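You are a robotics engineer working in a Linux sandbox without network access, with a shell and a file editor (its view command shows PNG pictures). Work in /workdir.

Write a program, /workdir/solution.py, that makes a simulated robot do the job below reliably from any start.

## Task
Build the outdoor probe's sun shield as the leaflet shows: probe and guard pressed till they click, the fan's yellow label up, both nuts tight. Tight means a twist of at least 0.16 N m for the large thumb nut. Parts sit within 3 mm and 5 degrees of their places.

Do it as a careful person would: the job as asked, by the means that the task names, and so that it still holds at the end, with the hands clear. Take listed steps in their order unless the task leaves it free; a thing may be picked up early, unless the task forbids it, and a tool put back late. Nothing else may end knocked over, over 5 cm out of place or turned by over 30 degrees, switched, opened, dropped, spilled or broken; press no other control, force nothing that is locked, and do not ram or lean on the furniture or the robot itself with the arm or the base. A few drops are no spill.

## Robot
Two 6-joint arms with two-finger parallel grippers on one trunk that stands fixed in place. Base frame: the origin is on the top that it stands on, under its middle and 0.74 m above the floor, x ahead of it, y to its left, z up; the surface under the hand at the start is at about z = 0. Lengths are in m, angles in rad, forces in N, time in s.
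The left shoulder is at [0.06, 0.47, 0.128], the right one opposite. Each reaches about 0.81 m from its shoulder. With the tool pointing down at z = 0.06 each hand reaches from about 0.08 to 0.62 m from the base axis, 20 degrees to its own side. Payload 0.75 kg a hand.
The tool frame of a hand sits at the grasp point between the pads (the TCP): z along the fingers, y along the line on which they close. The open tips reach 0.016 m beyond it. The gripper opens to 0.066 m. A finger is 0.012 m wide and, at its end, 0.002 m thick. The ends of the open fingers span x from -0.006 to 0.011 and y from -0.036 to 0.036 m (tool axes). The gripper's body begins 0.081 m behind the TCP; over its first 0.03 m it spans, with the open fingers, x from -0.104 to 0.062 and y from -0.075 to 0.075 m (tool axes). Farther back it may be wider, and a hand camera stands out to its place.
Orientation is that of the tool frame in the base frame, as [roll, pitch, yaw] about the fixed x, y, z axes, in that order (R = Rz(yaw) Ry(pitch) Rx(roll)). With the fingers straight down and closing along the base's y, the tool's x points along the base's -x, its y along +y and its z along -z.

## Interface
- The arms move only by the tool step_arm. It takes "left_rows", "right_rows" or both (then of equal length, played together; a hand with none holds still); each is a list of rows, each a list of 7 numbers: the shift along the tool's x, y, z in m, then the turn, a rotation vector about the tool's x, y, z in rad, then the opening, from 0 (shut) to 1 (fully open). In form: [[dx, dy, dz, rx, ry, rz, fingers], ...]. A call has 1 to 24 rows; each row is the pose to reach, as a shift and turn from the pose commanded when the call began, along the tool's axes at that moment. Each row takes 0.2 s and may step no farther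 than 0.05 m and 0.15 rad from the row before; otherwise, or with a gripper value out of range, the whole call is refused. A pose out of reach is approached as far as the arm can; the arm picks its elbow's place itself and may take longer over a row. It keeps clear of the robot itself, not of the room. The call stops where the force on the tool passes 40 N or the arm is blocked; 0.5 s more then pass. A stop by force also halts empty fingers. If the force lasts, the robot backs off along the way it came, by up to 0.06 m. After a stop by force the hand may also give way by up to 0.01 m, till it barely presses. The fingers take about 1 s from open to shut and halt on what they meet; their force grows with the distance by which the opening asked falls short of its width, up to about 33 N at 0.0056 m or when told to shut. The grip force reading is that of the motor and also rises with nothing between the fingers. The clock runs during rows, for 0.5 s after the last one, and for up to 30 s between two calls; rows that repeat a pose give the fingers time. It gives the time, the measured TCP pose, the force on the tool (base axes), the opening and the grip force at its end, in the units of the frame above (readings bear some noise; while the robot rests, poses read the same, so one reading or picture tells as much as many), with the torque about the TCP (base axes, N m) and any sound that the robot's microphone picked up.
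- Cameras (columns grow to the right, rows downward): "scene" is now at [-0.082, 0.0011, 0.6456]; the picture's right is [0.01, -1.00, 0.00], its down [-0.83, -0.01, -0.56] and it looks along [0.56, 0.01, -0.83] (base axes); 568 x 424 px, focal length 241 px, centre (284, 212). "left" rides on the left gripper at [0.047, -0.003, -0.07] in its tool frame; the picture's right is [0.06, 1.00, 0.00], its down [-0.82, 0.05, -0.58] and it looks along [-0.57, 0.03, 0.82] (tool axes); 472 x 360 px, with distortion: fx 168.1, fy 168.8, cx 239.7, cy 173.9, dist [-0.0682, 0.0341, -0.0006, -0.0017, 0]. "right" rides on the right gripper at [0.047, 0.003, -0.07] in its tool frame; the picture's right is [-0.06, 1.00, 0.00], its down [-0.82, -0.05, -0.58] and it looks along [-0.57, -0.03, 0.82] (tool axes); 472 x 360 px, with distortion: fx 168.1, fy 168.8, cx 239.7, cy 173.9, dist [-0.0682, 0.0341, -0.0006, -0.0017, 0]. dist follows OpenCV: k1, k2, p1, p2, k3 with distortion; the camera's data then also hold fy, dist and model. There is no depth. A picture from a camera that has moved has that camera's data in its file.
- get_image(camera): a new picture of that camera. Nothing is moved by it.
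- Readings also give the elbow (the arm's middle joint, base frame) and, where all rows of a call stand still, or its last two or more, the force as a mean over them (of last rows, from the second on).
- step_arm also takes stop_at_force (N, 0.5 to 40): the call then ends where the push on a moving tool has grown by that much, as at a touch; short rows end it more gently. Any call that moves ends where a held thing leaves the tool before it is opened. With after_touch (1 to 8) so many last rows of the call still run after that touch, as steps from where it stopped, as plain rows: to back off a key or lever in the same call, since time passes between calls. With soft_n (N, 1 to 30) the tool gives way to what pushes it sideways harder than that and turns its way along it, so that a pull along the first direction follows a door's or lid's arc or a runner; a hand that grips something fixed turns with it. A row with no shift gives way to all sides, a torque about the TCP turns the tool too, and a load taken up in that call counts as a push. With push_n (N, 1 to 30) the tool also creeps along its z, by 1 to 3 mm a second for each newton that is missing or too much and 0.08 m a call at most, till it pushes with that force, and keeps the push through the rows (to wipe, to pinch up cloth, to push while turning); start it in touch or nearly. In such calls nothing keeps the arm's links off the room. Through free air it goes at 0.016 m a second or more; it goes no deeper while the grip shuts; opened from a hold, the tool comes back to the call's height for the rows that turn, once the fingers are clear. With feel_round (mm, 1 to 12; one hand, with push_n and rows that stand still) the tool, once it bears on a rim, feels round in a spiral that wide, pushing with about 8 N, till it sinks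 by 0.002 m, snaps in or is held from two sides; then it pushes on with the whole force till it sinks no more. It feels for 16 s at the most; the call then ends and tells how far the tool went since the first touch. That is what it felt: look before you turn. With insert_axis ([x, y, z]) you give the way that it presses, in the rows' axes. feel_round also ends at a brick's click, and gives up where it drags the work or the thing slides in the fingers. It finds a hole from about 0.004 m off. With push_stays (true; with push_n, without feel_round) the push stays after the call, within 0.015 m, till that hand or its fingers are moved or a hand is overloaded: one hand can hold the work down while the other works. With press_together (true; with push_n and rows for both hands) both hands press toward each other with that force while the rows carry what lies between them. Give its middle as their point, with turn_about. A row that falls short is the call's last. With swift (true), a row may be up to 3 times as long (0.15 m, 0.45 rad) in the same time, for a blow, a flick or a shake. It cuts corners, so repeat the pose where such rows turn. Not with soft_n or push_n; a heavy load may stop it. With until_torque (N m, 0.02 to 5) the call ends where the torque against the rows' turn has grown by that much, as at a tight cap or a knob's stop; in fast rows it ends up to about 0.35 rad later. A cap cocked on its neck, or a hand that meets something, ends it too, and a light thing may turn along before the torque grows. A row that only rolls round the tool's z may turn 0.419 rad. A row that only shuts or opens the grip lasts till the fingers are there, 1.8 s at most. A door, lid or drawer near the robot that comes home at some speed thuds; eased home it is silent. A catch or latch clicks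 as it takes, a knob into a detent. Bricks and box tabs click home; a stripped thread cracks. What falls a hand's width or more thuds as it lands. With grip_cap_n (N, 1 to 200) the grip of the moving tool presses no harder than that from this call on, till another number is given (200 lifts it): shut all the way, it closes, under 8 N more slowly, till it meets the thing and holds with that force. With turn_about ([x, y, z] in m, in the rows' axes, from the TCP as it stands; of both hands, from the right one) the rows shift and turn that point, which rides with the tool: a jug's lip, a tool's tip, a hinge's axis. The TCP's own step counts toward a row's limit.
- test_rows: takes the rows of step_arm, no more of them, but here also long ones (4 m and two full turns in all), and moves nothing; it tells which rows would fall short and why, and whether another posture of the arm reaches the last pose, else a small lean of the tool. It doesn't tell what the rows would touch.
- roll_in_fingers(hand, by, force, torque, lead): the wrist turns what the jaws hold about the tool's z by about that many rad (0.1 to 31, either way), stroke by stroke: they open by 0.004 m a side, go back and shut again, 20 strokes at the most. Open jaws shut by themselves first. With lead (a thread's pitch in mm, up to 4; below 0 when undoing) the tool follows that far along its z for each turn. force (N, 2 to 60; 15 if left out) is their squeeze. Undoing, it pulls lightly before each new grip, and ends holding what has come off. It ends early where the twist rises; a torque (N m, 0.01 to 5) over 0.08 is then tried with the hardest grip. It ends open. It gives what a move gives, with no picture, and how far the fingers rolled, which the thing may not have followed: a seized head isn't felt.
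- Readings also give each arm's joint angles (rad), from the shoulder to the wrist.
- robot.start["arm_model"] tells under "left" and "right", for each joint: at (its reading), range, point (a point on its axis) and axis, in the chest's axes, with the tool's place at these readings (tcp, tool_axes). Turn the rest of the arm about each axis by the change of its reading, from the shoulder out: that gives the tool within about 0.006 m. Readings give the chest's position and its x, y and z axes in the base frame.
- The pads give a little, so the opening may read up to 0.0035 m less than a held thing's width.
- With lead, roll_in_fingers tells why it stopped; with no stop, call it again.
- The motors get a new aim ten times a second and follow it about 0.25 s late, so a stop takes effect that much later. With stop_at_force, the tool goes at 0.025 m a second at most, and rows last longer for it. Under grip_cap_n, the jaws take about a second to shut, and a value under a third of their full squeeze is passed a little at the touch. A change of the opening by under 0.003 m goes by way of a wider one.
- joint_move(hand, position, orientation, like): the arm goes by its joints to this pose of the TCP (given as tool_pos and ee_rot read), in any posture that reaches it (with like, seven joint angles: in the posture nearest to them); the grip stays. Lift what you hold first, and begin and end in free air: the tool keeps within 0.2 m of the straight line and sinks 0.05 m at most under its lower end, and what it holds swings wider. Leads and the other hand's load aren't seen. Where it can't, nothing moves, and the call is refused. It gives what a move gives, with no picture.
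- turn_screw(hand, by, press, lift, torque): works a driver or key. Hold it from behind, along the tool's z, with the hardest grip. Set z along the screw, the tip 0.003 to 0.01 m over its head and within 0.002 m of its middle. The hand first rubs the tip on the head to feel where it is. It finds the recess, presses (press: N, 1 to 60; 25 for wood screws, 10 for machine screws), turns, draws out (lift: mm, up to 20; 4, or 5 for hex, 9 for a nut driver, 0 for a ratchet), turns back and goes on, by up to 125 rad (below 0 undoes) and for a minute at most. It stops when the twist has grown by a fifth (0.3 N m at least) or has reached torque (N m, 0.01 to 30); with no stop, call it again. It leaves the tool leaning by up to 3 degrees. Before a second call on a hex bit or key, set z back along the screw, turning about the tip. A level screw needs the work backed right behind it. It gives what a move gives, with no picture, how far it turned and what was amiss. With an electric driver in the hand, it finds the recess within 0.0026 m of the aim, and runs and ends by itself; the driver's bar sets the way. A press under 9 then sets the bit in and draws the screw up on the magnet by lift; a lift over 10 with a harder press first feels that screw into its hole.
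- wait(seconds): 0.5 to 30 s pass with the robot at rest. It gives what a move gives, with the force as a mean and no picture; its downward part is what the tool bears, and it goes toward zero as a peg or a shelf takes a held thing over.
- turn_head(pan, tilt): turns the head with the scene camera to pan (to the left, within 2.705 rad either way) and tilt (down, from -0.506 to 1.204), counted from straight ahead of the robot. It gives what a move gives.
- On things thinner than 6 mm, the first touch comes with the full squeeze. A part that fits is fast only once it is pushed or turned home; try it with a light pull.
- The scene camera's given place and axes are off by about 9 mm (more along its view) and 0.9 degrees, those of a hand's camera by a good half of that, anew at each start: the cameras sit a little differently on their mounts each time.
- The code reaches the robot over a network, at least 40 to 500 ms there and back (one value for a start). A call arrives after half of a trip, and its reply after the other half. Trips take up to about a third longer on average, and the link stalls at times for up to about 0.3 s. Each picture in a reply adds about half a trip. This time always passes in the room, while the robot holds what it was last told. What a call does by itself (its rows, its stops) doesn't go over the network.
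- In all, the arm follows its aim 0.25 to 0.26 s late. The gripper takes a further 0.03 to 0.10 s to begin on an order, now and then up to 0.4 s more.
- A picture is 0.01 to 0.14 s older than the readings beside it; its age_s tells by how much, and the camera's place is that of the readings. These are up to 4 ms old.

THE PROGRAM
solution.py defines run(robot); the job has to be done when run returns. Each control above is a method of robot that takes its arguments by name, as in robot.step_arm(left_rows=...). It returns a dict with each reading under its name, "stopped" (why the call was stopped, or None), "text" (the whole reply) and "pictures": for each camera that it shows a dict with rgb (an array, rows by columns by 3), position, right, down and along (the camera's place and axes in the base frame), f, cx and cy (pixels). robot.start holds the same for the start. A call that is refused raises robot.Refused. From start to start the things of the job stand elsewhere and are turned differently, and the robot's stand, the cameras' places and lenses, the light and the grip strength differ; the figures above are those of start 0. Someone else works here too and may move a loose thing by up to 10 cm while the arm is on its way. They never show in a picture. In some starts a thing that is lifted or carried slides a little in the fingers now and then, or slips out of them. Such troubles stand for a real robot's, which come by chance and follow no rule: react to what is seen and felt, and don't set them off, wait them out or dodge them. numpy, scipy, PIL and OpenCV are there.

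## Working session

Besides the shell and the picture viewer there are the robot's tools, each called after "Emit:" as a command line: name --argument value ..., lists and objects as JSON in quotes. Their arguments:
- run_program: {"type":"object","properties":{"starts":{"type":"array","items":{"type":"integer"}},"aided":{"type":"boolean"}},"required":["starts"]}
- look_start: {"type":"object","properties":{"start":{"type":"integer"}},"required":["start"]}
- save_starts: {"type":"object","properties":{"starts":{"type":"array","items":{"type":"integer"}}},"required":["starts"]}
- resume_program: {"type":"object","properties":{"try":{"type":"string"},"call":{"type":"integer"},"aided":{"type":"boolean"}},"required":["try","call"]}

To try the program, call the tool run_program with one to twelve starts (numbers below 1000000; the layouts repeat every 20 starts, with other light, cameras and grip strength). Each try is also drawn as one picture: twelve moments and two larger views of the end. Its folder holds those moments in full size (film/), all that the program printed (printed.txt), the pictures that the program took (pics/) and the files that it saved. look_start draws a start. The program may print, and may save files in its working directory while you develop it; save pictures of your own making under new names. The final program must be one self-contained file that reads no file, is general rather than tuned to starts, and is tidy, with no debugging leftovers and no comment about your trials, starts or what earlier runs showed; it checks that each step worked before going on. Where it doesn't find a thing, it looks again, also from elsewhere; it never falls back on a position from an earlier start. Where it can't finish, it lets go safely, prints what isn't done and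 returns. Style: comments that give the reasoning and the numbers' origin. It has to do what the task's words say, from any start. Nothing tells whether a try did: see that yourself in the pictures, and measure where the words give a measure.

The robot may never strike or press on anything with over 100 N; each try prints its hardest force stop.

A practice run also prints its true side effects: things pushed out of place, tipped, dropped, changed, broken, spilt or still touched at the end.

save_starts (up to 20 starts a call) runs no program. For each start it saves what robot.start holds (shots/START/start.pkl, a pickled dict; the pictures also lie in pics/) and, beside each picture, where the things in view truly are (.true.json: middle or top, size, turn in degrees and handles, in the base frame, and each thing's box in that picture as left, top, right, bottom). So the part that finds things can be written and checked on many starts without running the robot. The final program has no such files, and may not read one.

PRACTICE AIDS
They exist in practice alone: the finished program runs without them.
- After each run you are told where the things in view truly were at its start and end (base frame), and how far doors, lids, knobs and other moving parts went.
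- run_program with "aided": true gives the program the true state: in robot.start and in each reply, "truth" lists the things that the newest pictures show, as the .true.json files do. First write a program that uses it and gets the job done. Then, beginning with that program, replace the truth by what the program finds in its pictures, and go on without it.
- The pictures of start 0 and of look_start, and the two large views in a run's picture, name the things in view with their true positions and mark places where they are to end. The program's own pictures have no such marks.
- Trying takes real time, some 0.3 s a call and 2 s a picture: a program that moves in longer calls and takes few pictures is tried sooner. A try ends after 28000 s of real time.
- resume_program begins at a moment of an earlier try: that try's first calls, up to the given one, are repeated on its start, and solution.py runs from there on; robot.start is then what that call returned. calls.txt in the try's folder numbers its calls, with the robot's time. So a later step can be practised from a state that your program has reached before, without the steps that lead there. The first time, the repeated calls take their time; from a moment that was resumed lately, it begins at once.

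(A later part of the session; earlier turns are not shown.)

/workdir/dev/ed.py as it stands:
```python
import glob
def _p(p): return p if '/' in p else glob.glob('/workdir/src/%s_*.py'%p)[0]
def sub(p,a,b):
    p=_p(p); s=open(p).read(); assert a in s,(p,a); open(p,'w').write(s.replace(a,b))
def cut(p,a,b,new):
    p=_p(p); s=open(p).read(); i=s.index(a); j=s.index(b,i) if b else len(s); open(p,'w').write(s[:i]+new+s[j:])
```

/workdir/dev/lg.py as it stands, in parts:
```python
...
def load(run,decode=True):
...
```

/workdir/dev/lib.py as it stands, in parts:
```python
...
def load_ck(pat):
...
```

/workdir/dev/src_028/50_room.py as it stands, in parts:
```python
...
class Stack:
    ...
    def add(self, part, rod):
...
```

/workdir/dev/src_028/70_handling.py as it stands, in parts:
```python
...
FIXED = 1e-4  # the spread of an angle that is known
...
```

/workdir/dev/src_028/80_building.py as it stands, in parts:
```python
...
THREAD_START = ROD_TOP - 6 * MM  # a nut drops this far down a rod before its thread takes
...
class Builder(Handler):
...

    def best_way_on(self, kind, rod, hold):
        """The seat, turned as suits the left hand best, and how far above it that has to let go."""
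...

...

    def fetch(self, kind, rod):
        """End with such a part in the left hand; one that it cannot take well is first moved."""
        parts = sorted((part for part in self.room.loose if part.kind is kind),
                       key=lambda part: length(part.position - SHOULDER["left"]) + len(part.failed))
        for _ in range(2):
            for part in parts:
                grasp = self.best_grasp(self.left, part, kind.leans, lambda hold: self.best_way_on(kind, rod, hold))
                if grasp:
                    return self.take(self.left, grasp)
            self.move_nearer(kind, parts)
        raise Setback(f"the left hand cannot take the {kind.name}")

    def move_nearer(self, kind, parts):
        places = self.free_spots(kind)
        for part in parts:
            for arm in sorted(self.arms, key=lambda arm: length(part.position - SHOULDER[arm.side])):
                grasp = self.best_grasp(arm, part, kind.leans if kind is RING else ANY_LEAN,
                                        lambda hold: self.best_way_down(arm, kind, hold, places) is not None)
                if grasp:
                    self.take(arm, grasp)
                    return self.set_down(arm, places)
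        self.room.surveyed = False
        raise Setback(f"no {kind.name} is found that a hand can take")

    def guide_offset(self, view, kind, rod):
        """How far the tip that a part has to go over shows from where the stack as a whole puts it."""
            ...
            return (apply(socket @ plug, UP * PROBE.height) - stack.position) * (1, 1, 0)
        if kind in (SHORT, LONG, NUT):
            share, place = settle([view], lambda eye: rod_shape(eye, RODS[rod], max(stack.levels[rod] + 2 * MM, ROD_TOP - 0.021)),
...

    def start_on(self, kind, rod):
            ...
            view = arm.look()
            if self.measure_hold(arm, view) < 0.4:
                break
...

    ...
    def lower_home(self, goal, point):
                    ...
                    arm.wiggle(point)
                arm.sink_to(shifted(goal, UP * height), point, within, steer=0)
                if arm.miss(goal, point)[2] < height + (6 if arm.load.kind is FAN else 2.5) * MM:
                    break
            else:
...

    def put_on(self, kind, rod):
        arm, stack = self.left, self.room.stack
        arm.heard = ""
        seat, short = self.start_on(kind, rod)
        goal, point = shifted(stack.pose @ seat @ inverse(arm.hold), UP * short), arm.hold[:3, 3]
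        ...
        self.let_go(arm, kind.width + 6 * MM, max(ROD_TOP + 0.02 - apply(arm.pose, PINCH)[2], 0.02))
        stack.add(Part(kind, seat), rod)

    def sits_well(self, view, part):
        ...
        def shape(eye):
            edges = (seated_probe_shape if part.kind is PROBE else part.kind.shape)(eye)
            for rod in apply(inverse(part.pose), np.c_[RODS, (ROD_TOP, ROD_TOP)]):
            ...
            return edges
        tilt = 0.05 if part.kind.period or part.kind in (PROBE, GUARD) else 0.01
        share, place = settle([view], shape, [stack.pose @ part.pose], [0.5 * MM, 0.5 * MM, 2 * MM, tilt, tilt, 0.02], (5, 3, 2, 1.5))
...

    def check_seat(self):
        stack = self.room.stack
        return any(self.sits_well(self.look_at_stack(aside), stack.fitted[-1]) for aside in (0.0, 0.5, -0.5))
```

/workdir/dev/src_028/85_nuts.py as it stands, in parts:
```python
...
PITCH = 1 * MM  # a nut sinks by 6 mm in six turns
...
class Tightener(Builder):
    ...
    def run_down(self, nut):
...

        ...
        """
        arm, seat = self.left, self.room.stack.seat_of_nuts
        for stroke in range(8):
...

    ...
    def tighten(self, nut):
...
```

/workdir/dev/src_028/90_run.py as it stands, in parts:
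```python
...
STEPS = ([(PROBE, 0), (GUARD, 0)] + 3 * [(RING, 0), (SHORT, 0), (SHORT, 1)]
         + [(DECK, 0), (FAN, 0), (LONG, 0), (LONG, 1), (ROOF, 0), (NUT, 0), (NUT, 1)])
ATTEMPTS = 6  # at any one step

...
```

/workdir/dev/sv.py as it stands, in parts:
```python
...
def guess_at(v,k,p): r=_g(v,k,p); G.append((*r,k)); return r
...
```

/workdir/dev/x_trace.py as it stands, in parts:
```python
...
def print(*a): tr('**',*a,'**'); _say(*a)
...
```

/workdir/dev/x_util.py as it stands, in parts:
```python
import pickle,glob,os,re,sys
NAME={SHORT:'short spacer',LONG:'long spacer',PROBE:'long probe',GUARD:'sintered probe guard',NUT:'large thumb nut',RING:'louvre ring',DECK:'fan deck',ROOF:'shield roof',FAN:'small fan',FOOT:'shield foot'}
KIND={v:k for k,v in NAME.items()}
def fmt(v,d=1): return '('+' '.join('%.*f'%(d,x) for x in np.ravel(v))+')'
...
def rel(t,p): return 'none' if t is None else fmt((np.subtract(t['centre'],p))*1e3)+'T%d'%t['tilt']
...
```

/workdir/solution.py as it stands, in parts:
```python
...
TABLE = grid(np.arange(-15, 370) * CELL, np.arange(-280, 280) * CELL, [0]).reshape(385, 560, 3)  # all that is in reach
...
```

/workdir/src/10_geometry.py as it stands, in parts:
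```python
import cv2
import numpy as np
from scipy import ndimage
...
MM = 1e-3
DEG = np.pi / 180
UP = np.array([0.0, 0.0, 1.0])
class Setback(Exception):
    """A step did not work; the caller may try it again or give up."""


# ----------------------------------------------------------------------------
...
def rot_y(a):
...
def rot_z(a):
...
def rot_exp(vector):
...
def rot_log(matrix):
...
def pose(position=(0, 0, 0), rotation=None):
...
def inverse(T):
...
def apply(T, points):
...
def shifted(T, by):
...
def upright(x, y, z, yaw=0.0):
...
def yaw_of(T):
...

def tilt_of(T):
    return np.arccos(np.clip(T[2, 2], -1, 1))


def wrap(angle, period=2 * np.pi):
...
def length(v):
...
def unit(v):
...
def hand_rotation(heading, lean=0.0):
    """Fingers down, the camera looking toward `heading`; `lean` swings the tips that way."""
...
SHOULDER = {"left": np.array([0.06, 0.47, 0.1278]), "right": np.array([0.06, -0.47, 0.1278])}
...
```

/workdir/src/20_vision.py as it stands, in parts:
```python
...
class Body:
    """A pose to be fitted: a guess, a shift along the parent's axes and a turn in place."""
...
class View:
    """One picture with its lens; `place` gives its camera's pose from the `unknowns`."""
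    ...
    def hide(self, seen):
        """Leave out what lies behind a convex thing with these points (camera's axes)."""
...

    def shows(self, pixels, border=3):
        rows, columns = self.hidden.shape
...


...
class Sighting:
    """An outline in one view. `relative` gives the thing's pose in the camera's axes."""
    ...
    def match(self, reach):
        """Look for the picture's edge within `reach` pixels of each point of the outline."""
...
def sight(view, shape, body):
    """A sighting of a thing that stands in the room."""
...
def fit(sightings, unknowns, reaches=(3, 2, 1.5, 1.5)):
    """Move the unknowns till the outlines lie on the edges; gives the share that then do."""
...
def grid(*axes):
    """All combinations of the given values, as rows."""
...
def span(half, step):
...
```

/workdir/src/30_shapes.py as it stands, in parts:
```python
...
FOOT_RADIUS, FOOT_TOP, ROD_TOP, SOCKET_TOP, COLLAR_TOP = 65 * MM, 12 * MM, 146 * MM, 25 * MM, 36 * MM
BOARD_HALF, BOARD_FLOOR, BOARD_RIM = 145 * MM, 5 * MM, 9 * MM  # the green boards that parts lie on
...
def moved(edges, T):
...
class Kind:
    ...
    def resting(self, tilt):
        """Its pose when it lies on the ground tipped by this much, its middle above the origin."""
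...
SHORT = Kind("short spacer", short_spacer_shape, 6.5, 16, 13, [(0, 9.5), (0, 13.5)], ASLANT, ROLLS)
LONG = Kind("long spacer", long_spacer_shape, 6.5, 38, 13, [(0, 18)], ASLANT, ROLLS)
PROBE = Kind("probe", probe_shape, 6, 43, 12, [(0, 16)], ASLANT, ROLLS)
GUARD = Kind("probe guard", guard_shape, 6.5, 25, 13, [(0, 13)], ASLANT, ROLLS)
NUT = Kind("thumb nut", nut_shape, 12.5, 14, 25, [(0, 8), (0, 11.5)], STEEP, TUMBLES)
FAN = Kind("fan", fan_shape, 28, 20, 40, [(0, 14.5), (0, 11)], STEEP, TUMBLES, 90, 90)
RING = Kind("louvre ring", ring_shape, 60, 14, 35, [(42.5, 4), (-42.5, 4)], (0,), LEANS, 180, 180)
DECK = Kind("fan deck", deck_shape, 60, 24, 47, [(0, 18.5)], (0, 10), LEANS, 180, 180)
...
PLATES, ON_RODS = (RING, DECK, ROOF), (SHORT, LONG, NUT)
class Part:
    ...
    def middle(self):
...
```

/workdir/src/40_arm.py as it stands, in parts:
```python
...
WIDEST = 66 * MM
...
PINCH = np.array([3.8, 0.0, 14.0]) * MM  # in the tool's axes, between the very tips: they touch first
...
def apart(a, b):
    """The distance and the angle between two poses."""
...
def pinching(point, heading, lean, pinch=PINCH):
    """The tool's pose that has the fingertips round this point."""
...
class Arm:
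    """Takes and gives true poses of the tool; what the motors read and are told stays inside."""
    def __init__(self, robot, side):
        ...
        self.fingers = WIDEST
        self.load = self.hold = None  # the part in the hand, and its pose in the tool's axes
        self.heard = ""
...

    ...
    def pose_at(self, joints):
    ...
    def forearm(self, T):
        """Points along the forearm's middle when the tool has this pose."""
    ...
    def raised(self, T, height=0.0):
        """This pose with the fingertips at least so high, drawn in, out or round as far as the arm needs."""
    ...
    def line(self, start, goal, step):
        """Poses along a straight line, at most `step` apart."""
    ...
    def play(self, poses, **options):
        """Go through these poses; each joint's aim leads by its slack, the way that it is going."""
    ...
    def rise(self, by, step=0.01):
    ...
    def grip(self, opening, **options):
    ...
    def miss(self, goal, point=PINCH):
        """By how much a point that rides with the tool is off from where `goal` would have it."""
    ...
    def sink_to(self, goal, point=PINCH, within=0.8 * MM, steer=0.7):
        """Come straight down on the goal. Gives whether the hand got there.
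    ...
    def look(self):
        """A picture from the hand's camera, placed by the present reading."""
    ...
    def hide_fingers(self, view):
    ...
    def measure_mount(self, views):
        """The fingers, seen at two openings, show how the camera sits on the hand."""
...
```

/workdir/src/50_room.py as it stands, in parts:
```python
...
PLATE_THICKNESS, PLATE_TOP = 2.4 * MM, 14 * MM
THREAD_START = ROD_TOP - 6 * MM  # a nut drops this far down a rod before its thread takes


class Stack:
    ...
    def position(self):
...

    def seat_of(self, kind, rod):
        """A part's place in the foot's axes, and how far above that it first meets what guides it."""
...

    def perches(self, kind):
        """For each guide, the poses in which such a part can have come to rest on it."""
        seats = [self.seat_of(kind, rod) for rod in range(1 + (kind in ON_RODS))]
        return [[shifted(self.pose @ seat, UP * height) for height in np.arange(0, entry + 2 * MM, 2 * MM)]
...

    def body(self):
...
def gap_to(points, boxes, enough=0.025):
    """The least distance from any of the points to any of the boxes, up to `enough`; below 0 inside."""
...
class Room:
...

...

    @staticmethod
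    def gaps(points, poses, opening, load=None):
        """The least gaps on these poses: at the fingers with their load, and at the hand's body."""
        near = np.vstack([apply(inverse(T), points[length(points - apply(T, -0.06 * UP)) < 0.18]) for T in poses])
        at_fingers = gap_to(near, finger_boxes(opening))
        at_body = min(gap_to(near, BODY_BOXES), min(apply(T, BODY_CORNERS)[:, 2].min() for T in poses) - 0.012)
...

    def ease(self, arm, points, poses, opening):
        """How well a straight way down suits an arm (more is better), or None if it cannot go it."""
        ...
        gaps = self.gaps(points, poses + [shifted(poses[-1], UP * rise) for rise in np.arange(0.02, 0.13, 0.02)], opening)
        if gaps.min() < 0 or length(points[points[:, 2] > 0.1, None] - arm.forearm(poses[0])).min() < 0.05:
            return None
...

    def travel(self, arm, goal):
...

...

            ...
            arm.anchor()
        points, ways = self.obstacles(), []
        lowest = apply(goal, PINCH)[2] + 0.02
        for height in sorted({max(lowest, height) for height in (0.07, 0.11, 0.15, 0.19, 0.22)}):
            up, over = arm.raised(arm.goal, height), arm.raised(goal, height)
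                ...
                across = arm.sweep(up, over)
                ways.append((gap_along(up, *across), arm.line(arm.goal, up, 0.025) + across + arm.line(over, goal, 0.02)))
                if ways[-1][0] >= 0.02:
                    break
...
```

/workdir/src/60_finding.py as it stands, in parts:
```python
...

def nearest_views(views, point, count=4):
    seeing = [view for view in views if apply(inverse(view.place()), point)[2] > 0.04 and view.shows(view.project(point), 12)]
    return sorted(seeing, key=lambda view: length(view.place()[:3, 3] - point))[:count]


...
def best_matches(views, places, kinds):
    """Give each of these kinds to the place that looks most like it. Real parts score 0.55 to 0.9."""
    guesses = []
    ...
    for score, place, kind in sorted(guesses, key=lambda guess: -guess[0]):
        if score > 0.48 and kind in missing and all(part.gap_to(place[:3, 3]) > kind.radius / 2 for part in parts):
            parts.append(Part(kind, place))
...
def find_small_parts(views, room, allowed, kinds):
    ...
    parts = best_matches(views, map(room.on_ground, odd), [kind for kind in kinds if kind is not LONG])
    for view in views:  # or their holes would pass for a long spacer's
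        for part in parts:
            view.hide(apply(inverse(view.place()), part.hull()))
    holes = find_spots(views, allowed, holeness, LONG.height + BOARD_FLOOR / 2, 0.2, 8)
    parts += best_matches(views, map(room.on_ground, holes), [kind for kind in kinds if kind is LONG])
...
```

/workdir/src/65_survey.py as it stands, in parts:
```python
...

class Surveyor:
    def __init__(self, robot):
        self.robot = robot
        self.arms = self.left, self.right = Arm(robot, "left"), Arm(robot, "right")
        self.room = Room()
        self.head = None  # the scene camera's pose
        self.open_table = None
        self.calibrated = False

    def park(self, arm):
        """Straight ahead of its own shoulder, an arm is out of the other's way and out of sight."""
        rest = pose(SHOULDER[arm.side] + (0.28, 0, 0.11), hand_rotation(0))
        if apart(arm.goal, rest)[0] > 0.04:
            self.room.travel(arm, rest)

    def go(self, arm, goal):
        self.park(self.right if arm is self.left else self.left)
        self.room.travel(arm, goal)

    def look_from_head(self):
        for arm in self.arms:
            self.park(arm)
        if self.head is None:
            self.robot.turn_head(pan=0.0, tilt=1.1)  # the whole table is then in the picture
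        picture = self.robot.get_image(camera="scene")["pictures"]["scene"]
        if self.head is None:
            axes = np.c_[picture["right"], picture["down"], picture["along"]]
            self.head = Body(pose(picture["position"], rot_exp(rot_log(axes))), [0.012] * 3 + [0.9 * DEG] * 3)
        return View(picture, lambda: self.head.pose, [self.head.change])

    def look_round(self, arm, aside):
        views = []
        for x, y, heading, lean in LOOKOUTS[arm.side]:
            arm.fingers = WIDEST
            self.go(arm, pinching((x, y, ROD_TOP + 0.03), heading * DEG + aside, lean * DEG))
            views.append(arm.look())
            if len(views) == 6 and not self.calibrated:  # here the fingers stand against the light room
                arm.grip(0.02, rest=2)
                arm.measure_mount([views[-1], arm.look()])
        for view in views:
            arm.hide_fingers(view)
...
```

```bash
cd /workdir; export OMP_NUM_THREADS=1; python - <<'E'
exec(open('dev/ed.py').read())
sub('10','import cv2\n','import copy\n\nimport cv2\n')
sub('20','''    def shows(self''','''    def without(self, hulls):
        """A copy that leaves out these things (points in the room) and what lies behind them."""
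        view = copy.copy(self)
        view.hidden = self.hidden.copy()
        for hull in hulls:
            view.hide(apply(inverse(self.place()), hull))
        return view

    def shows(self''')
sub('60','''    for view in views:  # or their holes would pass for a long spacer's
        for part in parts:
            view.hide(apply(inverse(view.place()), part.hull()))
''','''    views = [view.without(part.hull() for part in parts) for view in views]  # their holes would pass for a long spacer's
''')
sub('60','score > 0.48 and','score > LIKE_ENOUGH and')
sub('60','''looks most like it. Real parts score 0.55 to 0.9."""''','''looks most like it."""''')
sub('60','''

def nearest_views''','''LIKE_ENOUGH = 0.48  # by outline and colour together, real parts score 0.55 to 0.9


def nearest_views''')
cut('65','class Surveyor:',None,'''class Surveyor:
    def __init__(self, robot):
        self.robot = robot
        self.arms = self.left, self.right = Arm(robot, "left"), Arm(robot, "right")
        self.room = Room()
        self.head = None  # the scene camera's pose
        self.open_table = None  # the cells on which parts can lie
        self.rounds = 0

    def park(self, arm):
        """Straight ahead of its own shoulder, an arm is out of the other's way and out of sight."""
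        rest = pose(SHOULDER[arm.side] + (0.28, 0, 0.11), hand_rotation(0))
        if apart(arm.goal, rest)[0] > 0.04:
            self.room.travel(arm, rest)

    def go(self, arm, goal):
        self.park(self.right if arm is self.left else self.left)
        self.room.travel(arm, goal)

    def look_from_head(self):
        for arm in self.arms:
            self.park(arm)
        if self.head is None:
            self.robot.turn_head(pan=0.0, tilt=1.1)  # the whole table is then in the picture
        picture = self.robot.get_image(camera="scene")["pictures"]["scene"]
        if self.head is None:
            axes = np.c_[picture["right"], picture["down"], picture["along"]]
            self.head = Body(pose(picture["position"], rot_exp(rot_log(axes))), [0.012] * 3 + [0.9 * DEG] * 3)
        return View(picture, lambda: self.head.pose, [self.head.change])

    def look_round(self, height):
        """The scene camera's view and both hands' views; each round looks turned a little aside."""
        scene, views, aside = self.look_from_head(), [], (0.0, 0.15, -0.4, 0.4)[self.rounds % 4]
        self.rounds += 1
        for arm in (self.right, self.left):
            own = []
            for x, y, heading, lean in LOOKOUTS[arm.side]:
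                arm.fingers = WIDEST
                self.go(arm, arm.raised(pinching((x, y, ROD_TOP), heading * DEG + aside, lean * DEG), height))
                own.append(arm.look())
                if len(own) == 6 and self.open_table is None:  # here the fingers stand against the light room
                    arm.grip(0.02, rest=2)
                    arm.measure_mount([own[-1], arm.look()])
            for view in own:
                arm.hide_fingers(view)
            views += own
        return scene, views

    def calibrate(self, scene, views, landmarks):
        """Learn the cameras' and arms' errors from (shape, rough pose) pairs; gives their true poses.

        The scene camera puts things up to 3 cm off and a wrist may be 7 degrees off, which makes
        some 25 pixels in the near views. These come first, the farther ones once all is close.
        """
        def sightings(within):
            return [sight(view, shape, body) for (shape, _), body in zip(landmarks, bodies) for view in views + [scene]
                    if view is scene or apart(view.place(), body.pose)[0] < within]

        bodies = [Body(place, [0.03, 0.03, 1e-5, 1e-5, 1e-5, 0.05 if shape is board_shape else FIXED])
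                  for shape, place in landmarks]
        unknowns = [body.change for body in bodies] + [self.head.change] + [arm.errors for arm in self.arms]
        fit(sightings(0.45), unknowns, (28, 24, 20, 16, 12, 8, 5))
        fit(sightings(0.6), unknowns, (8, 6, 4, 3))
        unknowns += [arm.mount.change for arm in self.arms] + [view.unknowns[-1] for view in views]
        share = fit(sightings(0.6) + self.left.of_fingers + self.right.of_fingers, unknowns, (3, 2, 1.5))
        for arm in self.arms:
            arm.goal = arm.pose_at(arm.wanted)
        if share < 0.6:
            raise Setback("the pictures do not agree with each other")
        return [levelled(body.pose, body.guess[2, 3]) for body in bodies]

    def make_out(self, scene, views, kinds):
        """Fill the room with the boards, the foot, the furniture and the loose parts of these kinds."""
        room, plate_kinds = self.room, [kind for kind in kinds if kind in PLATES]
        room.boards = find_boards(scene)
        foot = find_discs(scene, foot_rim, 1)
        plates = [room.on_ground(place[:3, 3]) for place in find_discs(scene, plate_rim, len(plate_kinds), foot)]
        foot, *places = self.calibrate(scene, views, [(foot_rim, foot[0])] + [(plate_rim, place) for place in plates]
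                                       + [(board_shape, board) for board in room.boards])
        plates, room.boards = places[:len(plates)], places[len(plates):]
        self.turn_stack(views, foot)
        room.loose = name_plates(views + [scene], plates, plate_kinds)

        plain = find_open_table(scene)
        room.furniture = furniture_round(plain)
        off_robot = (length(TABLE) > 0.056) & ((TABLE[..., 0] > 0.23) | (abs(TABLE[..., 1]) < 0.37))  # its bases are black
        self.open_table = ndimage.binary_erosion(plain, iterations=3) & off_robot
        uncovered = np.all([length((TABLE - thing.position)[..., :2]) > FOOT_RADIUS for thing in room.loose + [room.stack]], 0)
        small, room.clutter = find_small_parts(views, room, self.open_table & uncovered,
                                               [kind for kind in kinds if kind not in PLATES])
        room.loose += small
        missing = list(kinds)
        for part in room.loose:
            missing.remove(part.kind)
        for kind in missing:
            room.lose(Part(kind, room.stack.pose))

    def turn_stack(self, views, place):
        """Put the stack there, turned as its rods show; they keep their numbers."""
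        stack = self.room.stack
        turns = turned(upright(*place[:2, 3], 0, yaw_of(stack.pose) - np.pi / 2), np.pi, 2 * DEG)
        stack.pose = search(nearest_views(views, place[:3, 3] + UP * 0.06), stack.shape, turns)[1]

    def measure_stack(self, view):
        """Gives whether the stack shows within a centimetre of where it was."""
        stack = self.room.stack
        turns = [stack.pose @ upright(0, 0, 0, yaw) for yaw in span(12 * DEG, 2 * DEG)]
        share, place = settle([view], stack.shape, [stack.pose, search([view], stack.shape, turns, 0.01)[1]],
                              [2 * MM, 2 * MM, 0.1 * MM, FIXED, FIXED, 0.04], (5, 3, 2, 1.5))
        if share > 0.4:
            stack.pose = levelled(place, 0.0)
        return share > 0.4

    def look_at_stack(self, aside=0.0, height=OVER_RODS):
        """From above the rods' tops and square to their line, both stand clear between the fingers."""
        arm, stack = self.left, self.room.stack
        bearing = arm.bearing(stack.position)
        heading = bearing + wrap(yaw_of(stack.pose) + np.pi / 2 - bearing, np.pi) + aside
        arm.fingers = WIDEST
        self.go(arm, arm.raised(pinching(stack.position + rot_z(heading) @ (-0.015, 0, 0), heading, 12 * DEG), height))
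        view = arm.look()
        stack.measured = self.measure_stack(view)
        return view

    def look_again(self):
        """See what is still where it was, and seek the rest all over the table."""
        room = self.room
        scene, views = self.look_round(OVER_RODS + 0.02)  # a part may be perched on a rod
        self.take_stock(scene, views)
        views += [self.look_at_stack(aside, OVER_RODS + 0.02) for aside in (0.6, -0.6, 0.0)]
        for part in list(room.lost):
            self.seek(part, views, scene)
        room.disturbed = False

    def take_stock(self, scene, views):
        room, stack, flat = self.room, self.room.stack, [0.02, 0.02, FIXED, FIXED, FIXED, 0.05]
        fits = [settle(nearest_views(views, place[:3, 3], 6), stack.rims, [place], flat, (8, 5, 3, 2))
                for place in [stack.pose] + find_discs(scene, stack.rims, 1)]
        self.turn_stack(views, fits[int(fits[1][0] > fits[0][0] + 0.15)][1])
        room.boards = [levelled(settle(views + [scene], board_shape, [board], flat, (8, 5, 3, 2))[1], 0.0)
                       for board in room.boards]
        for part in room.loose:
            near = nearest_views([view.without([stack.body()]) for view in views], part.middle, 3)
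            if near and guess_at(near, part.kind, [part.pose], 2.4 * MM)[0] < LIKE_ENOUGH:
                room.lose(part)

    def seek(self, part, views, scene=None):
        """Look for a lost part, lying any way round: near where it last was, or with a scene everywhere."""
        room, stack, kind = self.room, self.room.stack, part.kind
        half = 0.066 if kind in PLATES else max(5 * MM, 0.6 * kind.radius, 0.25 * kind.height)
        matches = []
        if scene or part.gap_to(stack.position) < FOOT_RADIUS:
            tops = [pose(stack.position + spot) for spot in grid(span(0.055, 2 * half), span(0.055, 2 * half), [stack.top])
                    if length(spot[:2]) < FOOT_RADIUS]
            matches += match_fallen(views, kind, stack.perches(kind), 1.2 * MM)
            matches += match_fallen(views, kind, [way for top in tops for way in ways_to_lie(kind, top)], half)
        known = [stack.body()] + [other.hull() for other in room.loose if (other.kind in PLATES) == (kind in PLATES)]
        views = [view.without(known) for view in views]
        if kind in PLATES:
            spots = list(part.middle + grid(span(0.132 * bool(scene), 0.132), span(0.132 * bool(scene), 0.132), [0]))
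            spots += [place[:3, 3] for place in find_discs(scene.without(known), plate_rim, 2)] if scene else []
        else:
            allowed = self.open_table & (part.gap_to(TABLE) < (1.0 if scene else 0.11))
            spots = list(find_spots(views, allowed, oddness, 10 * MM, 0.45, 60))
            spots += list(find_spots(views, allowed, holeness, LONG.height + BOARD_FLOOR / 2, 0.2, 8 * (kind is LONG)))
        matches += match_fallen(views, kind, [way for spot in spots for way in ways_to_lie(kind, room.on_ground(spot))], half)

        taken = [stack.pose @ other.pose for other in stack.fitted if other.kind.radius == kind.radius]
        found = [(score, Part(kind, place)) for score, place in matches
                 if score > LIKE_ENOUGH and all(apart(place, other)[0] > 8 * MM for other in taken)]
        if found:
            part.pose = max(found, key=lambda match: match[0] - 0.1 * sum(length((spot - match[1].middle)[:2]) < 0.01
                                                                        for spot in room.clutter))[1].pose
            room.lost.remove(part)
            room.loose.append(part)
        return bool(found)
''')
sub('65','''

class Surveyor:''','''OVER_RODS = ROD_TOP + 0.03


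class Surveyor:''')
sub('10','''def tilt_of''','''def levelled(T, height):
    return upright(*T[:2, 3], height, yaw_of(T))


def tilt_of''')
E
cat dev/sv.py; python - <<'E'
import sys; sys.path.insert(0,'dev'); import lg
L=lg.load('029_start146',False); print([o['truth'] for n,k,o in L if o.get('truth')][-1][1])
E
```

```text
# replays the survey of a logged run offline: b,scene,views,truth = replay(run)
exec(open('/workdir/dev/lib.py').read())
def replay(run):
    L=lg.load(run)
    class R: start=L[0][2]
    b=Builder(R); A={a.side:a for a in b.arms}; V=[]; T=[]
    for name,kw,o in L:
        for t in o.get('truth') or []:
            if t['name'] in KIND and not any(u['name']==t['name'] and length(np.subtract(u['centre'],t['centre']))<.006 for u in T): T.append(t)
        if 'left_tool_pos' in o:
            for a in b.arms: a.note(o)
        if name=='get_image':
            c=kw['camera']; p=o['pictures'][c]
            if c=='scene': sp=p
            elif A[c].opening<.03: A[c].measure_mount([V[-1],A[c].view_of(p)])
            else: V.append(A[c].view_of(p)); V[-1].arm=A[c]
            if len(V)==16: break
    for v in V: v.arm.hide_fingers(v)
    b.head=Body(pose(sp['position'],rot_exp(rot_log(np.c_[sp['right'],sp['down'],sp['along']]))),[.012]*3+[.9*DEG]*3)
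    return b,View(sp,lambda:b.head.pose,[b.head.change]),V,T
def true_parts(b,T):
    P=[p for p in b.room.loose if p.kind in PLATES]+[b.room.stack]
    big=np.array([t['centre'][:2] for t in T if KIND[t['name']] in PLATES+(FOOT,)]); got=np.array([min(P,key=lambda p:length(p.position[:2]-x)).position[:2] for x in big])
    zb,zg=big@(1,1j),got@(1,1j); k=((zg-zg.mean())*np.conj(zb-zb.mean())).sum(); k/=abs(k); out=[]
    for t in T: z=(np.dot(t['centre'][:2],(1,1j))-zb.mean())*k+zg.mean(); out.append(Part(KIND[t['name']],upright(z.real,z.imag,t['foot_top_z'][0],t['yaw']*DEG+np.angle(k)))); out[-1].tilt=t['tilt']
    return out
G=[]
_g=guess_at
def guess_at(v,k,p): r=_g(v,k,p); G.append((*r,k)); return r
def report(run):
    G.clear()
    b,scene,V,T=replay(run); t=time.process_time(); b.make_out(scene,V,[k for k,_ in STEPS]); P=true_parts(b,T); bad=[]; E=[]; Y=[]
    for p in P:
        c=[q for q in b.room.loose if q.kind is p.kind] if p.kind is not FOOT else [b.room.stack]
        q=min(c,key=lambda q:length(q.position-p.position)) if c else None
        if q is None or length(q.position-p.position)>.005: bad.append(p.kind.name+fmt(p.position*1e3,0)+(fmt((q.position-p.position)*1e3,0) if q else ''))
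        else:
            E.append(length(q.position-p.position)*1e3)
            if p.kind.period: Y.append((abs(wrap(yaw_of(q.pose)-yaw_of(p.pose),p.kind.period))/DEG,p.kind.name))
    for q in b.room.loose: q.score=([g[0] for g in G if g[1] is q.pose]+[1])[0]
    low=min((q for q in b.room.loose if q.kind not in PLATES),key=lambda q:q.score)
    f=max((g for g in G if all(q.gap_to(g[1][:3,3])>g[2].radius/2 for q in b.room.loose)),key=lambda g:g[0])
    print(run[9:],'%.0fs'%(time.process_time()-t),len(P),len(b.room.loose)+1,len(b.room.boards),'err %.1f yaw %.0f %s'%(max(E),*max(Y)),'low',low.kind.name,'%.2f'%low.score,'false',f[2].name,'%.2f'%f[0],fmt(f[1][:2,3]*1e3,0),bad,[(p.kind.name,p.tilt) for p in P if p.tilt>2],flush=True)
    return b,scene,V,T
if __name__=='__main__' and sys.argv[0].endswith('sv.py'):
    import resource
    for r in sys.argv[1:]:
        b=report(os.path.basename(r))[0]; b.robot=None
        for a in b.arms: a.robot=None; a.of_fingers=[]; a.reply=None
        _P(open('/workdir/runs/%s/room.pkl'%os.path.basename(r),'wb')).dump((b,0))
    print('rss',resource.getrusage(0).ru_maxrss//1024)
def cached(run):
    b,scene,V,T=replay(run); c=load_ck(run+'/room.pkl')
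    for a,x in zip(b.arms,c.arms): a.errors.value=x.errors.value; a.mount.change.value=x.mount.change.value
    b.head.change.value=c.head.change.value; b.room=c.room; b.calibrated=True
    return b,scene,V,true_parts(b,T)
{'name': 'louvre ring', 'centre': [0.208, 0.048, 0.021], 'size': [0.12, 0.117, 0.014], 'yaw': 1.0, 'tilt': 163, 'foot_top_z': [-0.01, 0.052]}
```

```bash
cd /workdir; export OMP_NUM_THREADS=1; cat > src/70_handling.py <<'E'


# ----------------------------------------------------------------------------
# Taking parts up and setting them down
# ----------------------------------------------------------------------------

PLAY = 11 * MM  # how much wider than a part the fingers come down round it
HOVER = 22 * MM  # how far above a part's top they stop for a look
# Leaning farther, the hand's body would meet the table; from one end to the other is a quarter turn.
ANY_LEAN = np.array([30, 20, 40, 10, 0, 50, -20, -30, -40]) * DEG
ON_EDGE = 66 * DEG  # a ring that is let go at this tilt falls right way up


def column(T, lowest, highest):
    """Poses straight above this one, about a centimetre apart."""
    return [shifted(T, UP * height) for height in np.linspace(lowest, highest, 2 + int((highest - lowest) / 0.012))]


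def ways_to_hold(hold, place, period):
    """The tool's poses that bring a held part to this place, however it is turned about its axis."""
    return [turn @ inverse(hold) for turn in turned(place, 2 * np.pi, period or 15 * DEG)]


class Grasp:
    """Fingertips round one of a part's grips; the hand is turned from the part's yaw, and leans.

    It also rolls to meet a tipped part squarely. One that lies on its side may be taken by its ends.
    """

    def __init__(self, part, grip, turn, lean):
        self.part, self.turn, self.lean = part, turn, lean
        slant = np.arcsin(min(1.0, abs(hand_rotation(self.heading)[:, 1] @ part.pose[:3, 2])))
        self.endwise, self.roll = slant > 45 * DEG, min(slant, np.pi / 2 - slant)
        self.width, self.grip = (part.kind.height, (0.0, part.kind.height / 2)) if self.endwise else (part.kind.width, grip)

    @property
    def heading(self):
        return yaw_of(self.part.pose) + self.turn

    @property
    def pose(self):
        hand, axis = hand_rotation(self.heading, self.lean), self.part.pose[:3, 2]
        along = axis * (axis @ hand[:, 1])
        closing = unit(along if self.endwise else hand[:, 1] - along)
        hand = rot_exp(unit(np.cross(hand[:, 1], closing)) * self.roll) @ hand
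        return pose(self.part.position + closing * self.grip[0] + axis * self.grip[1] - hand @ PINCH, hand)

    def hold_from(self, tool):
        """The part's pose in the tool's axes, once the jaws have centred it and squared it up."""
        hold, grip = inverse(tool) @ self.part.pose, apply(inverse(self.part.pose) @ self.pose, PINCH)
        squared = unit(hold[:3, 2] * ((0, 1, 0) if self.endwise else (1, 0, 1)))
        turn = rot_exp(np.cross(hold[:3, 2], squared)) @ hold[:3, :3]
        return pose(apply(hold, grip) * (1, 0, 1) - turn @ grip, turn)

    def doubt(self):
        """What counts against it, in the measure of Room.ease; endless if the part itself is in the way."""
        kind = self.part.kind
        if self.roll > (35 if kind in PLATES else 25) * DEG:
            return np.inf
        from_above = -self.pose[:3, 2] @ self.part.pose[:3, 2]
        if kind in PLATES and (abs(from_above) if kind is RING else from_above) < 0.6:
            return np.inf
        failures = sum(abs(wrap(self.heading - heading, np.pi)) < 20 * DEG for heading in self.part.failed)
        aslant = np.arccos(min(1.0, abs(from_above))) * (kind in (RING, DECK))
        second_best = 0.012 if self.endwise else 2 * (self.grip[1] - kind.grips[0, 1])
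        return 0.02 * failures + 0.05 * (aslant + self.roll) + second_best


class Handler(Surveyor):
    def carry(self, arm, goal):
        try:
            self.go(arm, goal)
        finally:
            self.check_load(arm)

    def check_load(self, arm):
        if arm.opening < 0.6 * arm.width:
            part = arm.load
            part.pose = arm.pose @ arm.hold
            self.room.lose(part)
            self.let_go(arm, arm.width + 6 * MM, 0.02)  # the fingers may have shut on a rod instead
            raise Setback(f"the {part.kind.name} has slipped out of the fingers")

    def best_grasp(self, arm, part, leans, suits=lambda hold: True):
        """The roomiest grasp whose hold suits what is to come, or None."""
        points, hover, options = self.room.obstacles(but=part), part.hull()[:, 2].max() + HOVER, []
        for rank, lean in enumerate(leans):
            for grip in part.kind.grips:
                for turn in np.arange(0, 2 * np.pi, part.square_on or 15 * DEG):
                    grasp = Grasp(part, grip, turn, lean)
                    if grasp.doubt() < np.inf:
                        way = column(grasp.pose, 0, hover - apply(grasp.pose, PINCH)[2])
                        ease = self.room.ease(arm, points, way, grasp.width + PLAY)
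                        options += [] if ease is None else [(ease - 3 * MM * rank - grasp.doubt(), grasp)]
        unsuited = []
        for _, grasp in sorted(options, key=lambda option: -option[0]):
            hold = grasp.hold_from(grasp.pose)
            telling = hold if part.kind.period else hold[:, 2:]  # how a round part is turned makes no odds
            if not any(np.allclose(telling, other, atol=MM) for other in unsuited) and suits(hold):
                return grasp
            unsuited.append(telling)
        return None

    def locate(self, part, view):
        """Measure a loose part from close by; gives whether it is still there."""
        kind, spread = part.kind, [3 * MM, 3 * MM, 0.4 * MM, FIXED, FIXED, 0.1 if part.kind.period or part.tipped else FIXED]
        share, place = settle([view], kind.shape, [search([view], kind.shape, [part.pose], 8 * MM)[1]], spread)
        if kind in PLATES:  # from afar its rod holes may have been mistaken
            share, place = settle([view], kind.shape, [place, search([view], kind.shape, turned(place, np.pi, DEG))[1]], spread)
            place = min(turned(place, 2 * np.pi, np.pi), key=lambda turn: apart(turn, part.pose)[1])
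        # On the wood the guard shows faintly; less will do once a part was examined from three sides.
        if share < (0.3 if part.examined else 0.55):
            return False
        part.pose = place
        return True

    def examine(self, arm, part):
        """Look at a part's place from three sides: it may have been moved, or lean, or have fallen over."""
        room, points, views = self.room, self.room.obstacles(), []
        for heading in arm.bearing(part.middle) + np.array([-70, 0, 70]) * DEG:
            for height in part.middle[2] + np.array([0.06, 0.1, 0.14, 0.18]):
                goal = arm.raised(pinching(part.middle, heading, 20 * DEG), height)
                if room.gaps(points, column(goal, 0, 0.1), WIDEST).min() > 0.015 and room.forearm_clear(arm, points, goal):
                    arm.fingers = WIDEST
                    self.go(arm, goal)
                    views.append(arm.look())
                    break
        room.lose(part)
        if len(part.failed) >= 3:  # perhaps something else was mistaken for it
            room.clutter.append(part.middle)
            part.failed = part.failed[-1:]
        elif self.seek(part, views):
            part.examined, room.disturbed = True, False

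    def take(self, arm, grasp):
        part, kind, planned = grasp.part, grasp.part.kind, grasp.pose
        part.failed.append(grasp.heading)  # till it has worked
        hover, points = arm.raised(planned, part.hull()[:, 2].max() + HOVER), self.room.obstacles(but=part)
        # Wide open, as far as there is room, the fingers hide least.
        arm.fingers = max(np.linspace(WIDEST, grasp.width + PLAY, 5),
                          key=lambda opening: min(self.room.gaps(points, column(hover, 0, 0.13), opening)[0], 8 * MM))
        self.go(arm, hover)
        if not self.locate(part, arm.look()):
            self.examine(arm, part)
            raise Setback(f"the {kind.name} is not as it was")
        if apart(planned, grasp.pose)[1] > 15 * DEG:
            raise Setback(f"the {kind.name} is turned otherwise than it seemed")
        arm.fingers = grasp.width + PLAY
        if arm.sink_to(grasp.pose) or length(arm.miss(grasp.pose)) < 2 * MM:
            arm.grip(0)
        if part.gap_to(self.room.stack.position) < FOOT_RADIUS + 5 * MM:
            self.room.stack.measured = False
        if not -4 * MM < arm.opening - grasp.width < 2 * MM:  # the pads give by up to 3.5 mm
            self.let_go(arm, grasp.width + PLAY, kind.height + 0.01)
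            self.examine(arm, part)
            raise Setback(f"the fingers do not get hold of the {kind.name}")
        arm.load, arm.width, arm.hold = part, grasp.width, grasp.hold_from(arm.pose)
        self.room.loose.remove(part)

    def measure_hold(self, arm, view):
        """See how the load sits in the fingers, then hide it in the view. Gives whether it showed."""
        def fitted(looseness, reaches):
            swing = Body(np.eye(4), looseness * np.array([0.6 * MM, 0.5 * MM, 2 * MM, droop, 0.08, 0.04]))
            sighting = Sighting(view, kind.shape, lambda: inverse(arm.mount.pose) @ plumb @ swing.pose @ hold, [swing.change])
            return fit([sighting], [swing.change], reaches), plumb @ swing.pose @ hold

        # What slides in the fingers stays between them, goes mostly up or down, and swings about their tips.
        plumb = pose(PINCH, rot_y(np.arctan2(-arm.goal[2, 0], -arm.goal[2, 2])))
        kind, hold, droop = arm.load.kind, inverse(plumb) @ arm.hold, 0.05 if arm.load.kind in PLATES else 0.02
        firm, slid = fitted(1, (3, 2, 1.5, 1.5)), fitted(2, (16, 12, 9, 6, 4, 3, 2, 1.5))
        share, hold = slid if slid[0] > firm[0] + 0.08 else firm
        if share > 0.4:
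            arm.hold = hold
        view.hide(Part(kind, inverse(arm.mount.pose) @ arm.hold).hull())
        return share > 0.4

    def let_go(self, arm, opening, away, toward=UP):
        """Open, and draw the fingers straight away, slowly at first."""
        arm.load = None
        arm.grip(opening)
        clear = shifted(arm.goal, toward * 0.012)
        arm.play(arm.line(arm.goal, clear, 4 * MM) + arm.line(clear, arm.raised(shifted(arm.goal, toward * away)), 0.015))

    def free_places(self, kind, tilt):
        """Level places with room round them, from which the left hand can take such a part by its upper end."""
        room, points = self.room, self.room.obstacles()
        radius = max(kind.radius, kind.height / 2 * np.sin(tilt))
        spots = np.array([spot for spot in TABLE[::5, ::5][self.open_table[::5, ::5]]
                          if abs(room.inside_rim(spot)) > radius + 0.012 and spot[0] > 0.1])
        gaps = KDTree(points[:, :2]).query(spots[:, :2])[0] - radius
        awkward = sum(np.maximum(length((spots - shoulder)[:, :2]) - 0.5, 0) for shoulder in SHOULDER.values())
        awkward += 2 * np.maximum(0.18 - length(spots), 0)  # close to the trunk
        tried, places = [], []
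        for k in np.argsort(0.15 * awkward - np.minimum(gaps, 0.045)):
            if gaps[k] > 0.008 and len(tried) < 12 and all(length(spots[k] - spot) > 0.04 for spot in tried):
                tried.append(spots[k])
                for ground in turned(room.on_ground(spots[k]), 2 * np.pi if tilt else kind.square_on, (30 if tilt else 15) * DEG):
                    part = Part(kind, ground @ kind.resting(tilt))
                    if tilt == ON_EDGE or self.best_grasp(self.left, part, [ANY_LEAN.max()] if tilt else kind.leans[:1],
                                                          lambda hold: hold[2, 2] < -0.6):
                        places.append(part.pose)
        return places

    def choices_of_places(self, kind):
        """Upright if it can be; else a quarter turn from that, so that the next hold gets it there."""
        yield self.free_places(kind, 0.0)
        yield self.free_places(kind, ON_EDGE if kind in PLATES else np.pi / 2)

    def best_way_down(self, arm, kind, hold, places):
        """The tool's pose that puts a part so held on the first of these places that it can."""
        points, opening = self.room.obstacles(), (kind.height if abs(hold[1, 2]) > 0.7 else kind.width) + PLAY
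        for place in places:
            goals = [goal for goal in ways_to_hold(hold, place, Part(kind, place).square_on)
                     if goal[2, 2] < -0.2 and abs(goal[2, 1]) < 0.35]
            eases = [(self.room.ease(arm, points, column(goal, 0, 0.04), opening) or 0) - 0.02 * abs(goal[2, 1])
                     for goal in goals]
            if max(eases, default=0) > 0.025:
                return goals[np.argmax(eases)]
        return None

    def set_down(self, arm, places):
        room, kind = self.room, arm.load.kind
        goal = self.best_way_down(arm, kind, arm.hold, places)
        if goal is None:
            raise Setback(f"there is no room to set the {kind.name} down")
        place = goal @ arm.hold
        self.carry(arm, shifted(goal, UP * 0.025))
        self.measure_hold(arm, arm.look())
        point, truer = arm.hold[:3, 3], place @ inverse(arm.hold)
        if room.ease(arm, room.obstacles(), column(truer, 0, 0.025), arm.width + PLAY) is not None:
            goal = truer
        goal = shifted(goal, place[:3, 3] - apply(goal, point))
        arm.sink_to(goal, point, 0.4 * MM)
        self.check_load(arm)
        if arm.miss(goal, point)[2] > 8 * MM:
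            arm.rise(0.02)
            room.furniture, room.disturbed = np.vstack([room.furniture, place[:3, 3]]), True
            raise Setback(f"something is in the way of the {kind.name}")
        place = shifted(place, arm.miss(goal, point) * (1, 1, 0))
        if kind in PLATES and tilt_of(place) > 45 * DEG:  # it falls toward the hand, and off the fingers as they go
            self.let_go(arm, arm.width + 6 * MM, 0.1, -arm.goal[:3, 2])
            place = room.on_ground(place[:3, 3] - 0.035 * unit(place[:3, 2] * (1, 1, 0)))
        else:
            self.let_go(arm, arm.width + PLAY, kind.height + 0.01)
        room.loose.append(Part(kind, place))
        return room.loose[-1]

    def move_nearer(self, parts):
        """Put one of these parts where and how the left hand can take it better; gives that one."""
        kind = parts[0].kind
        for places in self.choices_of_places(kind):
            for part in parts:
                for arm in sorted(self.arms, key=lambda arm: length(part.position - SHOULDER[arm.side])):
                    grasp = self.best_grasp(arm, part, ANY_LEAN,
                                            lambda hold: self.best_way_down(arm, kind, hold, places) is not None)
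                    if grasp:
                        self.take(arm, grasp)
                        return self.set_down(arm, places)
        self.room.clutter.append(parts[0].middle)  # perhaps something else was mistaken for it
        self.room.lose(parts[0])
        raise Setback(f"no hand can take the {kind.name}")

    def free_hands(self):
        for arm in self.arms:
            if arm.load:
                self.check_load(arm)
                for places in self.choices_of_places(arm.load.kind):
                    if self.best_way_down(arm, arm.load.kind, arm.hold, places) is not None:
                        break
                self.set_down(arm, places)
E
python - <<'E'
exec(open('dev/ed.py').read())
sub('30','[(0, 14.5), (0, 11)]','[(0, 14.5)]')
sub('30','''did not work
''','''did not work
        self.examined = False
''')
sub('40',"""        self.load = self.hold = None  # the part in the hand, and its pose in the tool's axes""","""        self.load = self.width = self.hold = None  # the part in the hand, its width there and its pose in the tool's axes""")
sub('50','''    def ease(self''','''    @staticmethod
    def forearm_clear(arm, points, T):
        return length(points[points[:, 2] > 0.08, None] - arm.forearm(T)).min() > 0.05

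    def ease(self''')
sub('50','length(points[points[:, 2] > 0.1, None] - arm.forearm(poses[0])).min() < 0.05','not self.forearm_clear(arm, points, poses[0])')
sub('50','''        points, ways = self.obstacles(), []
''','''        points, ways = self.obstacles(), []
        hanging = Part(arm.load.kind, arm.hold).hull() if arm.load else PINCH[None]
''')
sub('50','''                ways.append((gap_along(up, *across), arm.line(arm.goal, up, 0.025) + across + arm.line(over, goal, 0.02)))
''','''                gap = min([gap_along(up, *across)] + [apply(T, hanging)[:, 2].min() - BOARD_RIM for T in across])
                ways.append((gap, arm.line(arm.goal, up, 0.025) + across + arm.line(over, goal, 0.02)))
''')
sub('65','''            room.lost.remove(part)
''','''            if length(part.middle - before) > 0.02:
                part.failed, part.examined = [], False
            room.lost.remove(part)
''')
sub('65','        room, stack, kind = self.room, self.room.stack, part.kind\n','        room, stack, kind, before = self.room, self.room.stack, part.kind, part.middle\n')
# ---- building
sub('80','THREAD_START = ROD_TOP - 6 * MM  # a nut drops this far down a rod before its thread takes\n','')
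cut('80','    def seat_of','    def best_way_on','')
cut('80','    def measure_stack','    def guide_offset','''    def fetch(self, kind, rod):
        """End with such a part in the left hand; one that it cannot take well is first moved."""
        stack = self.room.stack
        parts = sorted((part for part in self.room.loose if part.kind is kind),
                       key=lambda part: length(part.position - SHOULDER["left"]) + len(part.failed))
        if not parts:
            raise Setback(f"no {kind.name} is found")
        parts = [part for part in parts if part.gap_to(stack.position) < FOOT_RADIUS] or parts  # one in the way goes first
        for _ in range(4):
            for part in parts:
                if not part.tipped:
                    grasp = self.best_grasp(self.left, part, kind.leans, lambda hold: self.best_way_on(kind, rod, hold))
                    if grasp:
                        return self.take(self.left, grasp)
            parts = [self.move_nearer(parts)]
            if not stack.measured:
                self.look_at_stack()
        raise Setback(f"the left hand cannot take the {kind.name}")

''')
sub('80','self.seat_of(','stack.seat_of(')
sub('80','if kind in (SHORT, LONG, NUT):','if kind in ON_RODS:')
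sub('80','if self.measure_hold(arm, view) < 0.4:','if not self.measure_hold(arm, view):')
sub('80','''                arm.sink_to(shifted(goal, UP * height), point, within, steer=0)
''','''                arm.sink_to(shifted(goal, UP * height), point, within, steer=0)
                self.check_load(arm)
''')
sub('80','''        arm.heard = ""
''','''        arm.heard, stack.measured = "", False
''')
sub('80','        stack.add(Part(kind, seat), rod)\n','        stack.fitted.append(Part(kind, seat))\n')
cut('80','    def check_seat',None,'''    def check_seat(self):
        """A click has told that a part is home; any other must show in its place, from one side or another."""
        stack, part = self.room.stack, self.room.stack.fitted[-1]
        for aside in (0.0, 0.5, -0.5):
            view = self.look_at_stack(aside)
            if part.kind in (PROBE, GUARD) or self.sits_well(view, part):
                return
        stack.fitted.remove(part)
        self.room.lose(Part(part.kind, stack.pose @ part.pose))
        raise Setback(f"the {part.kind.name} does not sit in its place")

    def fallen_home(self, kind, rod):
        """A part that slipped out over the rods may have run down into its place by itself."""
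        room, seat = self.room, self.room.stack.seat_of(kind, rod)[0]
        for part in room.loose:
            off = inverse(room.stack.pose @ seat) @ part.pose
            if (part.kind is kind and kind not in (PROBE, GUARD) and length(off[:3, 3]) < 3 * MM and not part.tipped
                    and (not kind.period or abs(wrap(yaw_of(off), kind.period)) < 5 * DEG)):
                room.loose.remove(part)
                room.stack.fitted.append(Part(kind, seat))
                return True
        return False

    def fit_part(self, kind, rod):
        room = self.room
        if not (room.stack.measured or room.disturbed):
            self.look_at_stack()
        if room.disturbed or not room.stack.measured or all(part.kind is not kind for part in room.loose):
            self.look_again()
        if not self.fallen_home(kind, rod):
            self.fetch(kind, rod)
            self.put_on(kind, rod)
            self.check_seat()
''')
sub('80','''            edges = (seated_probe_shape if part.kind is PROBE else part.kind.shape)(eye)''','''            edges = part.kind.shape(eye)''')
sub('80','tilt = 0.05 if part.kind.period or part.kind in (PROBE, GUARD) else 0.01','tilt = 0.05 if part.kind.period else 0.01')
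sub('85','stack.seat_of_nuts','stack.top')
sub('85','''            self.room.surveyed = False
''','''            if nut.position[2] > THREAD_START - 2 * PITCH:  # so high it may have come off
                stack.fitted.remove(nut)
                self.room.lose(Part(NUT, stack.pose @ nut.pose))
            self.look_again()
''')
cut('90','ATTEMPTS',None,'''ATTEMPTS = 10  # at any one step


class Job(Tightener):
    def __init__(self, robot):
        super().__init__(robot)
        self.tight = []  # the nuts, as often as each was pulled tight

    def nut_to_tighten(self):
        """Each nut is tightened as it goes on; the second may draw the roof from under the first."""
        nuts = [part for part in self.room.stack.fitted if part.kind is NUT]
        return next(iter((nuts + nuts[:-1])[len(self.tight):]), None)

    def next_step(self):
        fitted, nut = self.room.stack.fitted, self.nut_to_tighten()
        if self.open_table is None:
            self.make_out(*self.look_round(OVER_RODS), [kind for kind, _ in STEPS])
        elif nut:
            self.tighten(nut)
            self.tight.append(nut)
        else:
            self.fit_part(*STEPS[len(fitted)])

    def clear_hands(self):
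        for arm in self.arms:
            self.park(arm)

    def persist(self, action, attempts):
        """Gives whether the action worked in the end; after a setback it begins anew with empty hands."""
        for _ in range(attempts):
            try:
                self.free_hands()
                action()
                return True
            except (Setback, self.robot.Refused) as setback:
                print("Setback:", setback)
        return False

    def left_to_do(self):
        parts = [f"the {kind.name} is not on" for kind, _ in STEPS[len(self.room.stack.fitted):]]
        return parts + ["the nuts are not both tight"] * (len(self.tight) < 3)


def run(robot):
    job = Job(robot)
    for _ in range(2 * len(STEPS)):
        if not (job.left_to_do() and job.persist(job.next_step, ATTEMPTS)):
            break
    job.persist(job.clear_hands, 4)
    print("Not done: " + ", ".join(job.left_to_do()) if job.left_to_do() else "The sun shield is built.")
''')
E
cat > dev/seek.py <<'E'
# offline: seek each displaced part of run 029 in the final survey
exec(open('/workdir/dev/lib.py').read())
_m=match_fallen; M=[]
def match_fallen(*a): r=_m(*a); M.extend(r); return r
for run in sys.argv[1:]:
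    old=load_ck(run+'/ck_*_a.pkl'); L=lg.load(run)
    class R: start=L[0][2]
    b=Builder(R); room=b.room; V=views(run)[-17:]
    T=[]
    for n,k,o in L[-60:]:
        for t in o.get('truth') or []:
            if t['name'] in KIND and not any(u['name']==t['name'] and length(np.subtract(u['centre'],t['centre']))<.006 for u in T): T.append(t)
    sp=[o['pictures']['scene'] for n,k,o in L if n=='get_image' and k['camera']=='scene'][-1]
    scene=View(sp,lambda:old.head.pose,[old.head.change])
    room.boards=old.room.boards; room.stack.pose=old.room.stack.pose; room.loose=[Part(p.kind,p.pose) for p in old.room.loose]
    b.open_table=ndimage.binary_erosion(old.open_table,iterations=3)&(length(TABLE) > 0.056) & ((TABLE[..., 0] > 0.23) | (abs(TABLE[..., 1]) < 0.37))
    room.clutter=[s for s in old.room.furniture[old.room.furniture[:,2]==15*MM] if room.inside_rim(s)>.005][::11]
    b.take_stock(scene,V)
    def tru(p): 
        c=[t for t in T if KIND[t['name']] is p.kind]
        return min(c,key=lambda t:length(t['centre']-p.middle)) if c else None
    def there(p): return tru(p) and length(tru(p)['centre']-p.middle)<.008
    print('==',run,'kept wrongly',[p.kind.name for p in room.loose if not there(p)],'lost wrongly',[p.kind.name for p in room.lost if there(p)])
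    for p in sorted(room.lost,key=lambda p:-p.kind.radius-.001*(p.kind is PROBE)):
        M.clear(); t0=time.process_time(); ok=b.seek(p,V,scene); t=tru(p)
        s=[m[0] for m in M if m[1] is p.pose]; rest=[m for m in M if length(Part(p.kind,m[1]).middle-p.middle)>.015 and not there(Part(p.kind,m[1]))]; f=max(rest,key=lambda m:m[0])
        print('%-12s %2.0fs'%(p.kind.name,time.process_time()-t0),ok and '%.2f'%s[0],fmt(p.middle*1e3,0),'t%.0f'%(tilt_of(p.pose)/DEG),'true',rel(t,p.middle),'| false %.2f'%f[0],fmt(f[1][:3,3]*1e3,0),flush=True)
E
sed -i "s/,FOOT:'shield foot'//" dev/x_util.py; (python dev/seek.py 029_start14{0,1,2} > /tmp/o1 2>&1 & python dev/seek.py 029_start14{4,5,6} > /tmp/o2 2>&1; wait); cat /tmp/o1 /tmp/o2
```

```text
Still running in the background as job /tmp/bash_jobs.1000/4839180adf1b (pid 7796).
```

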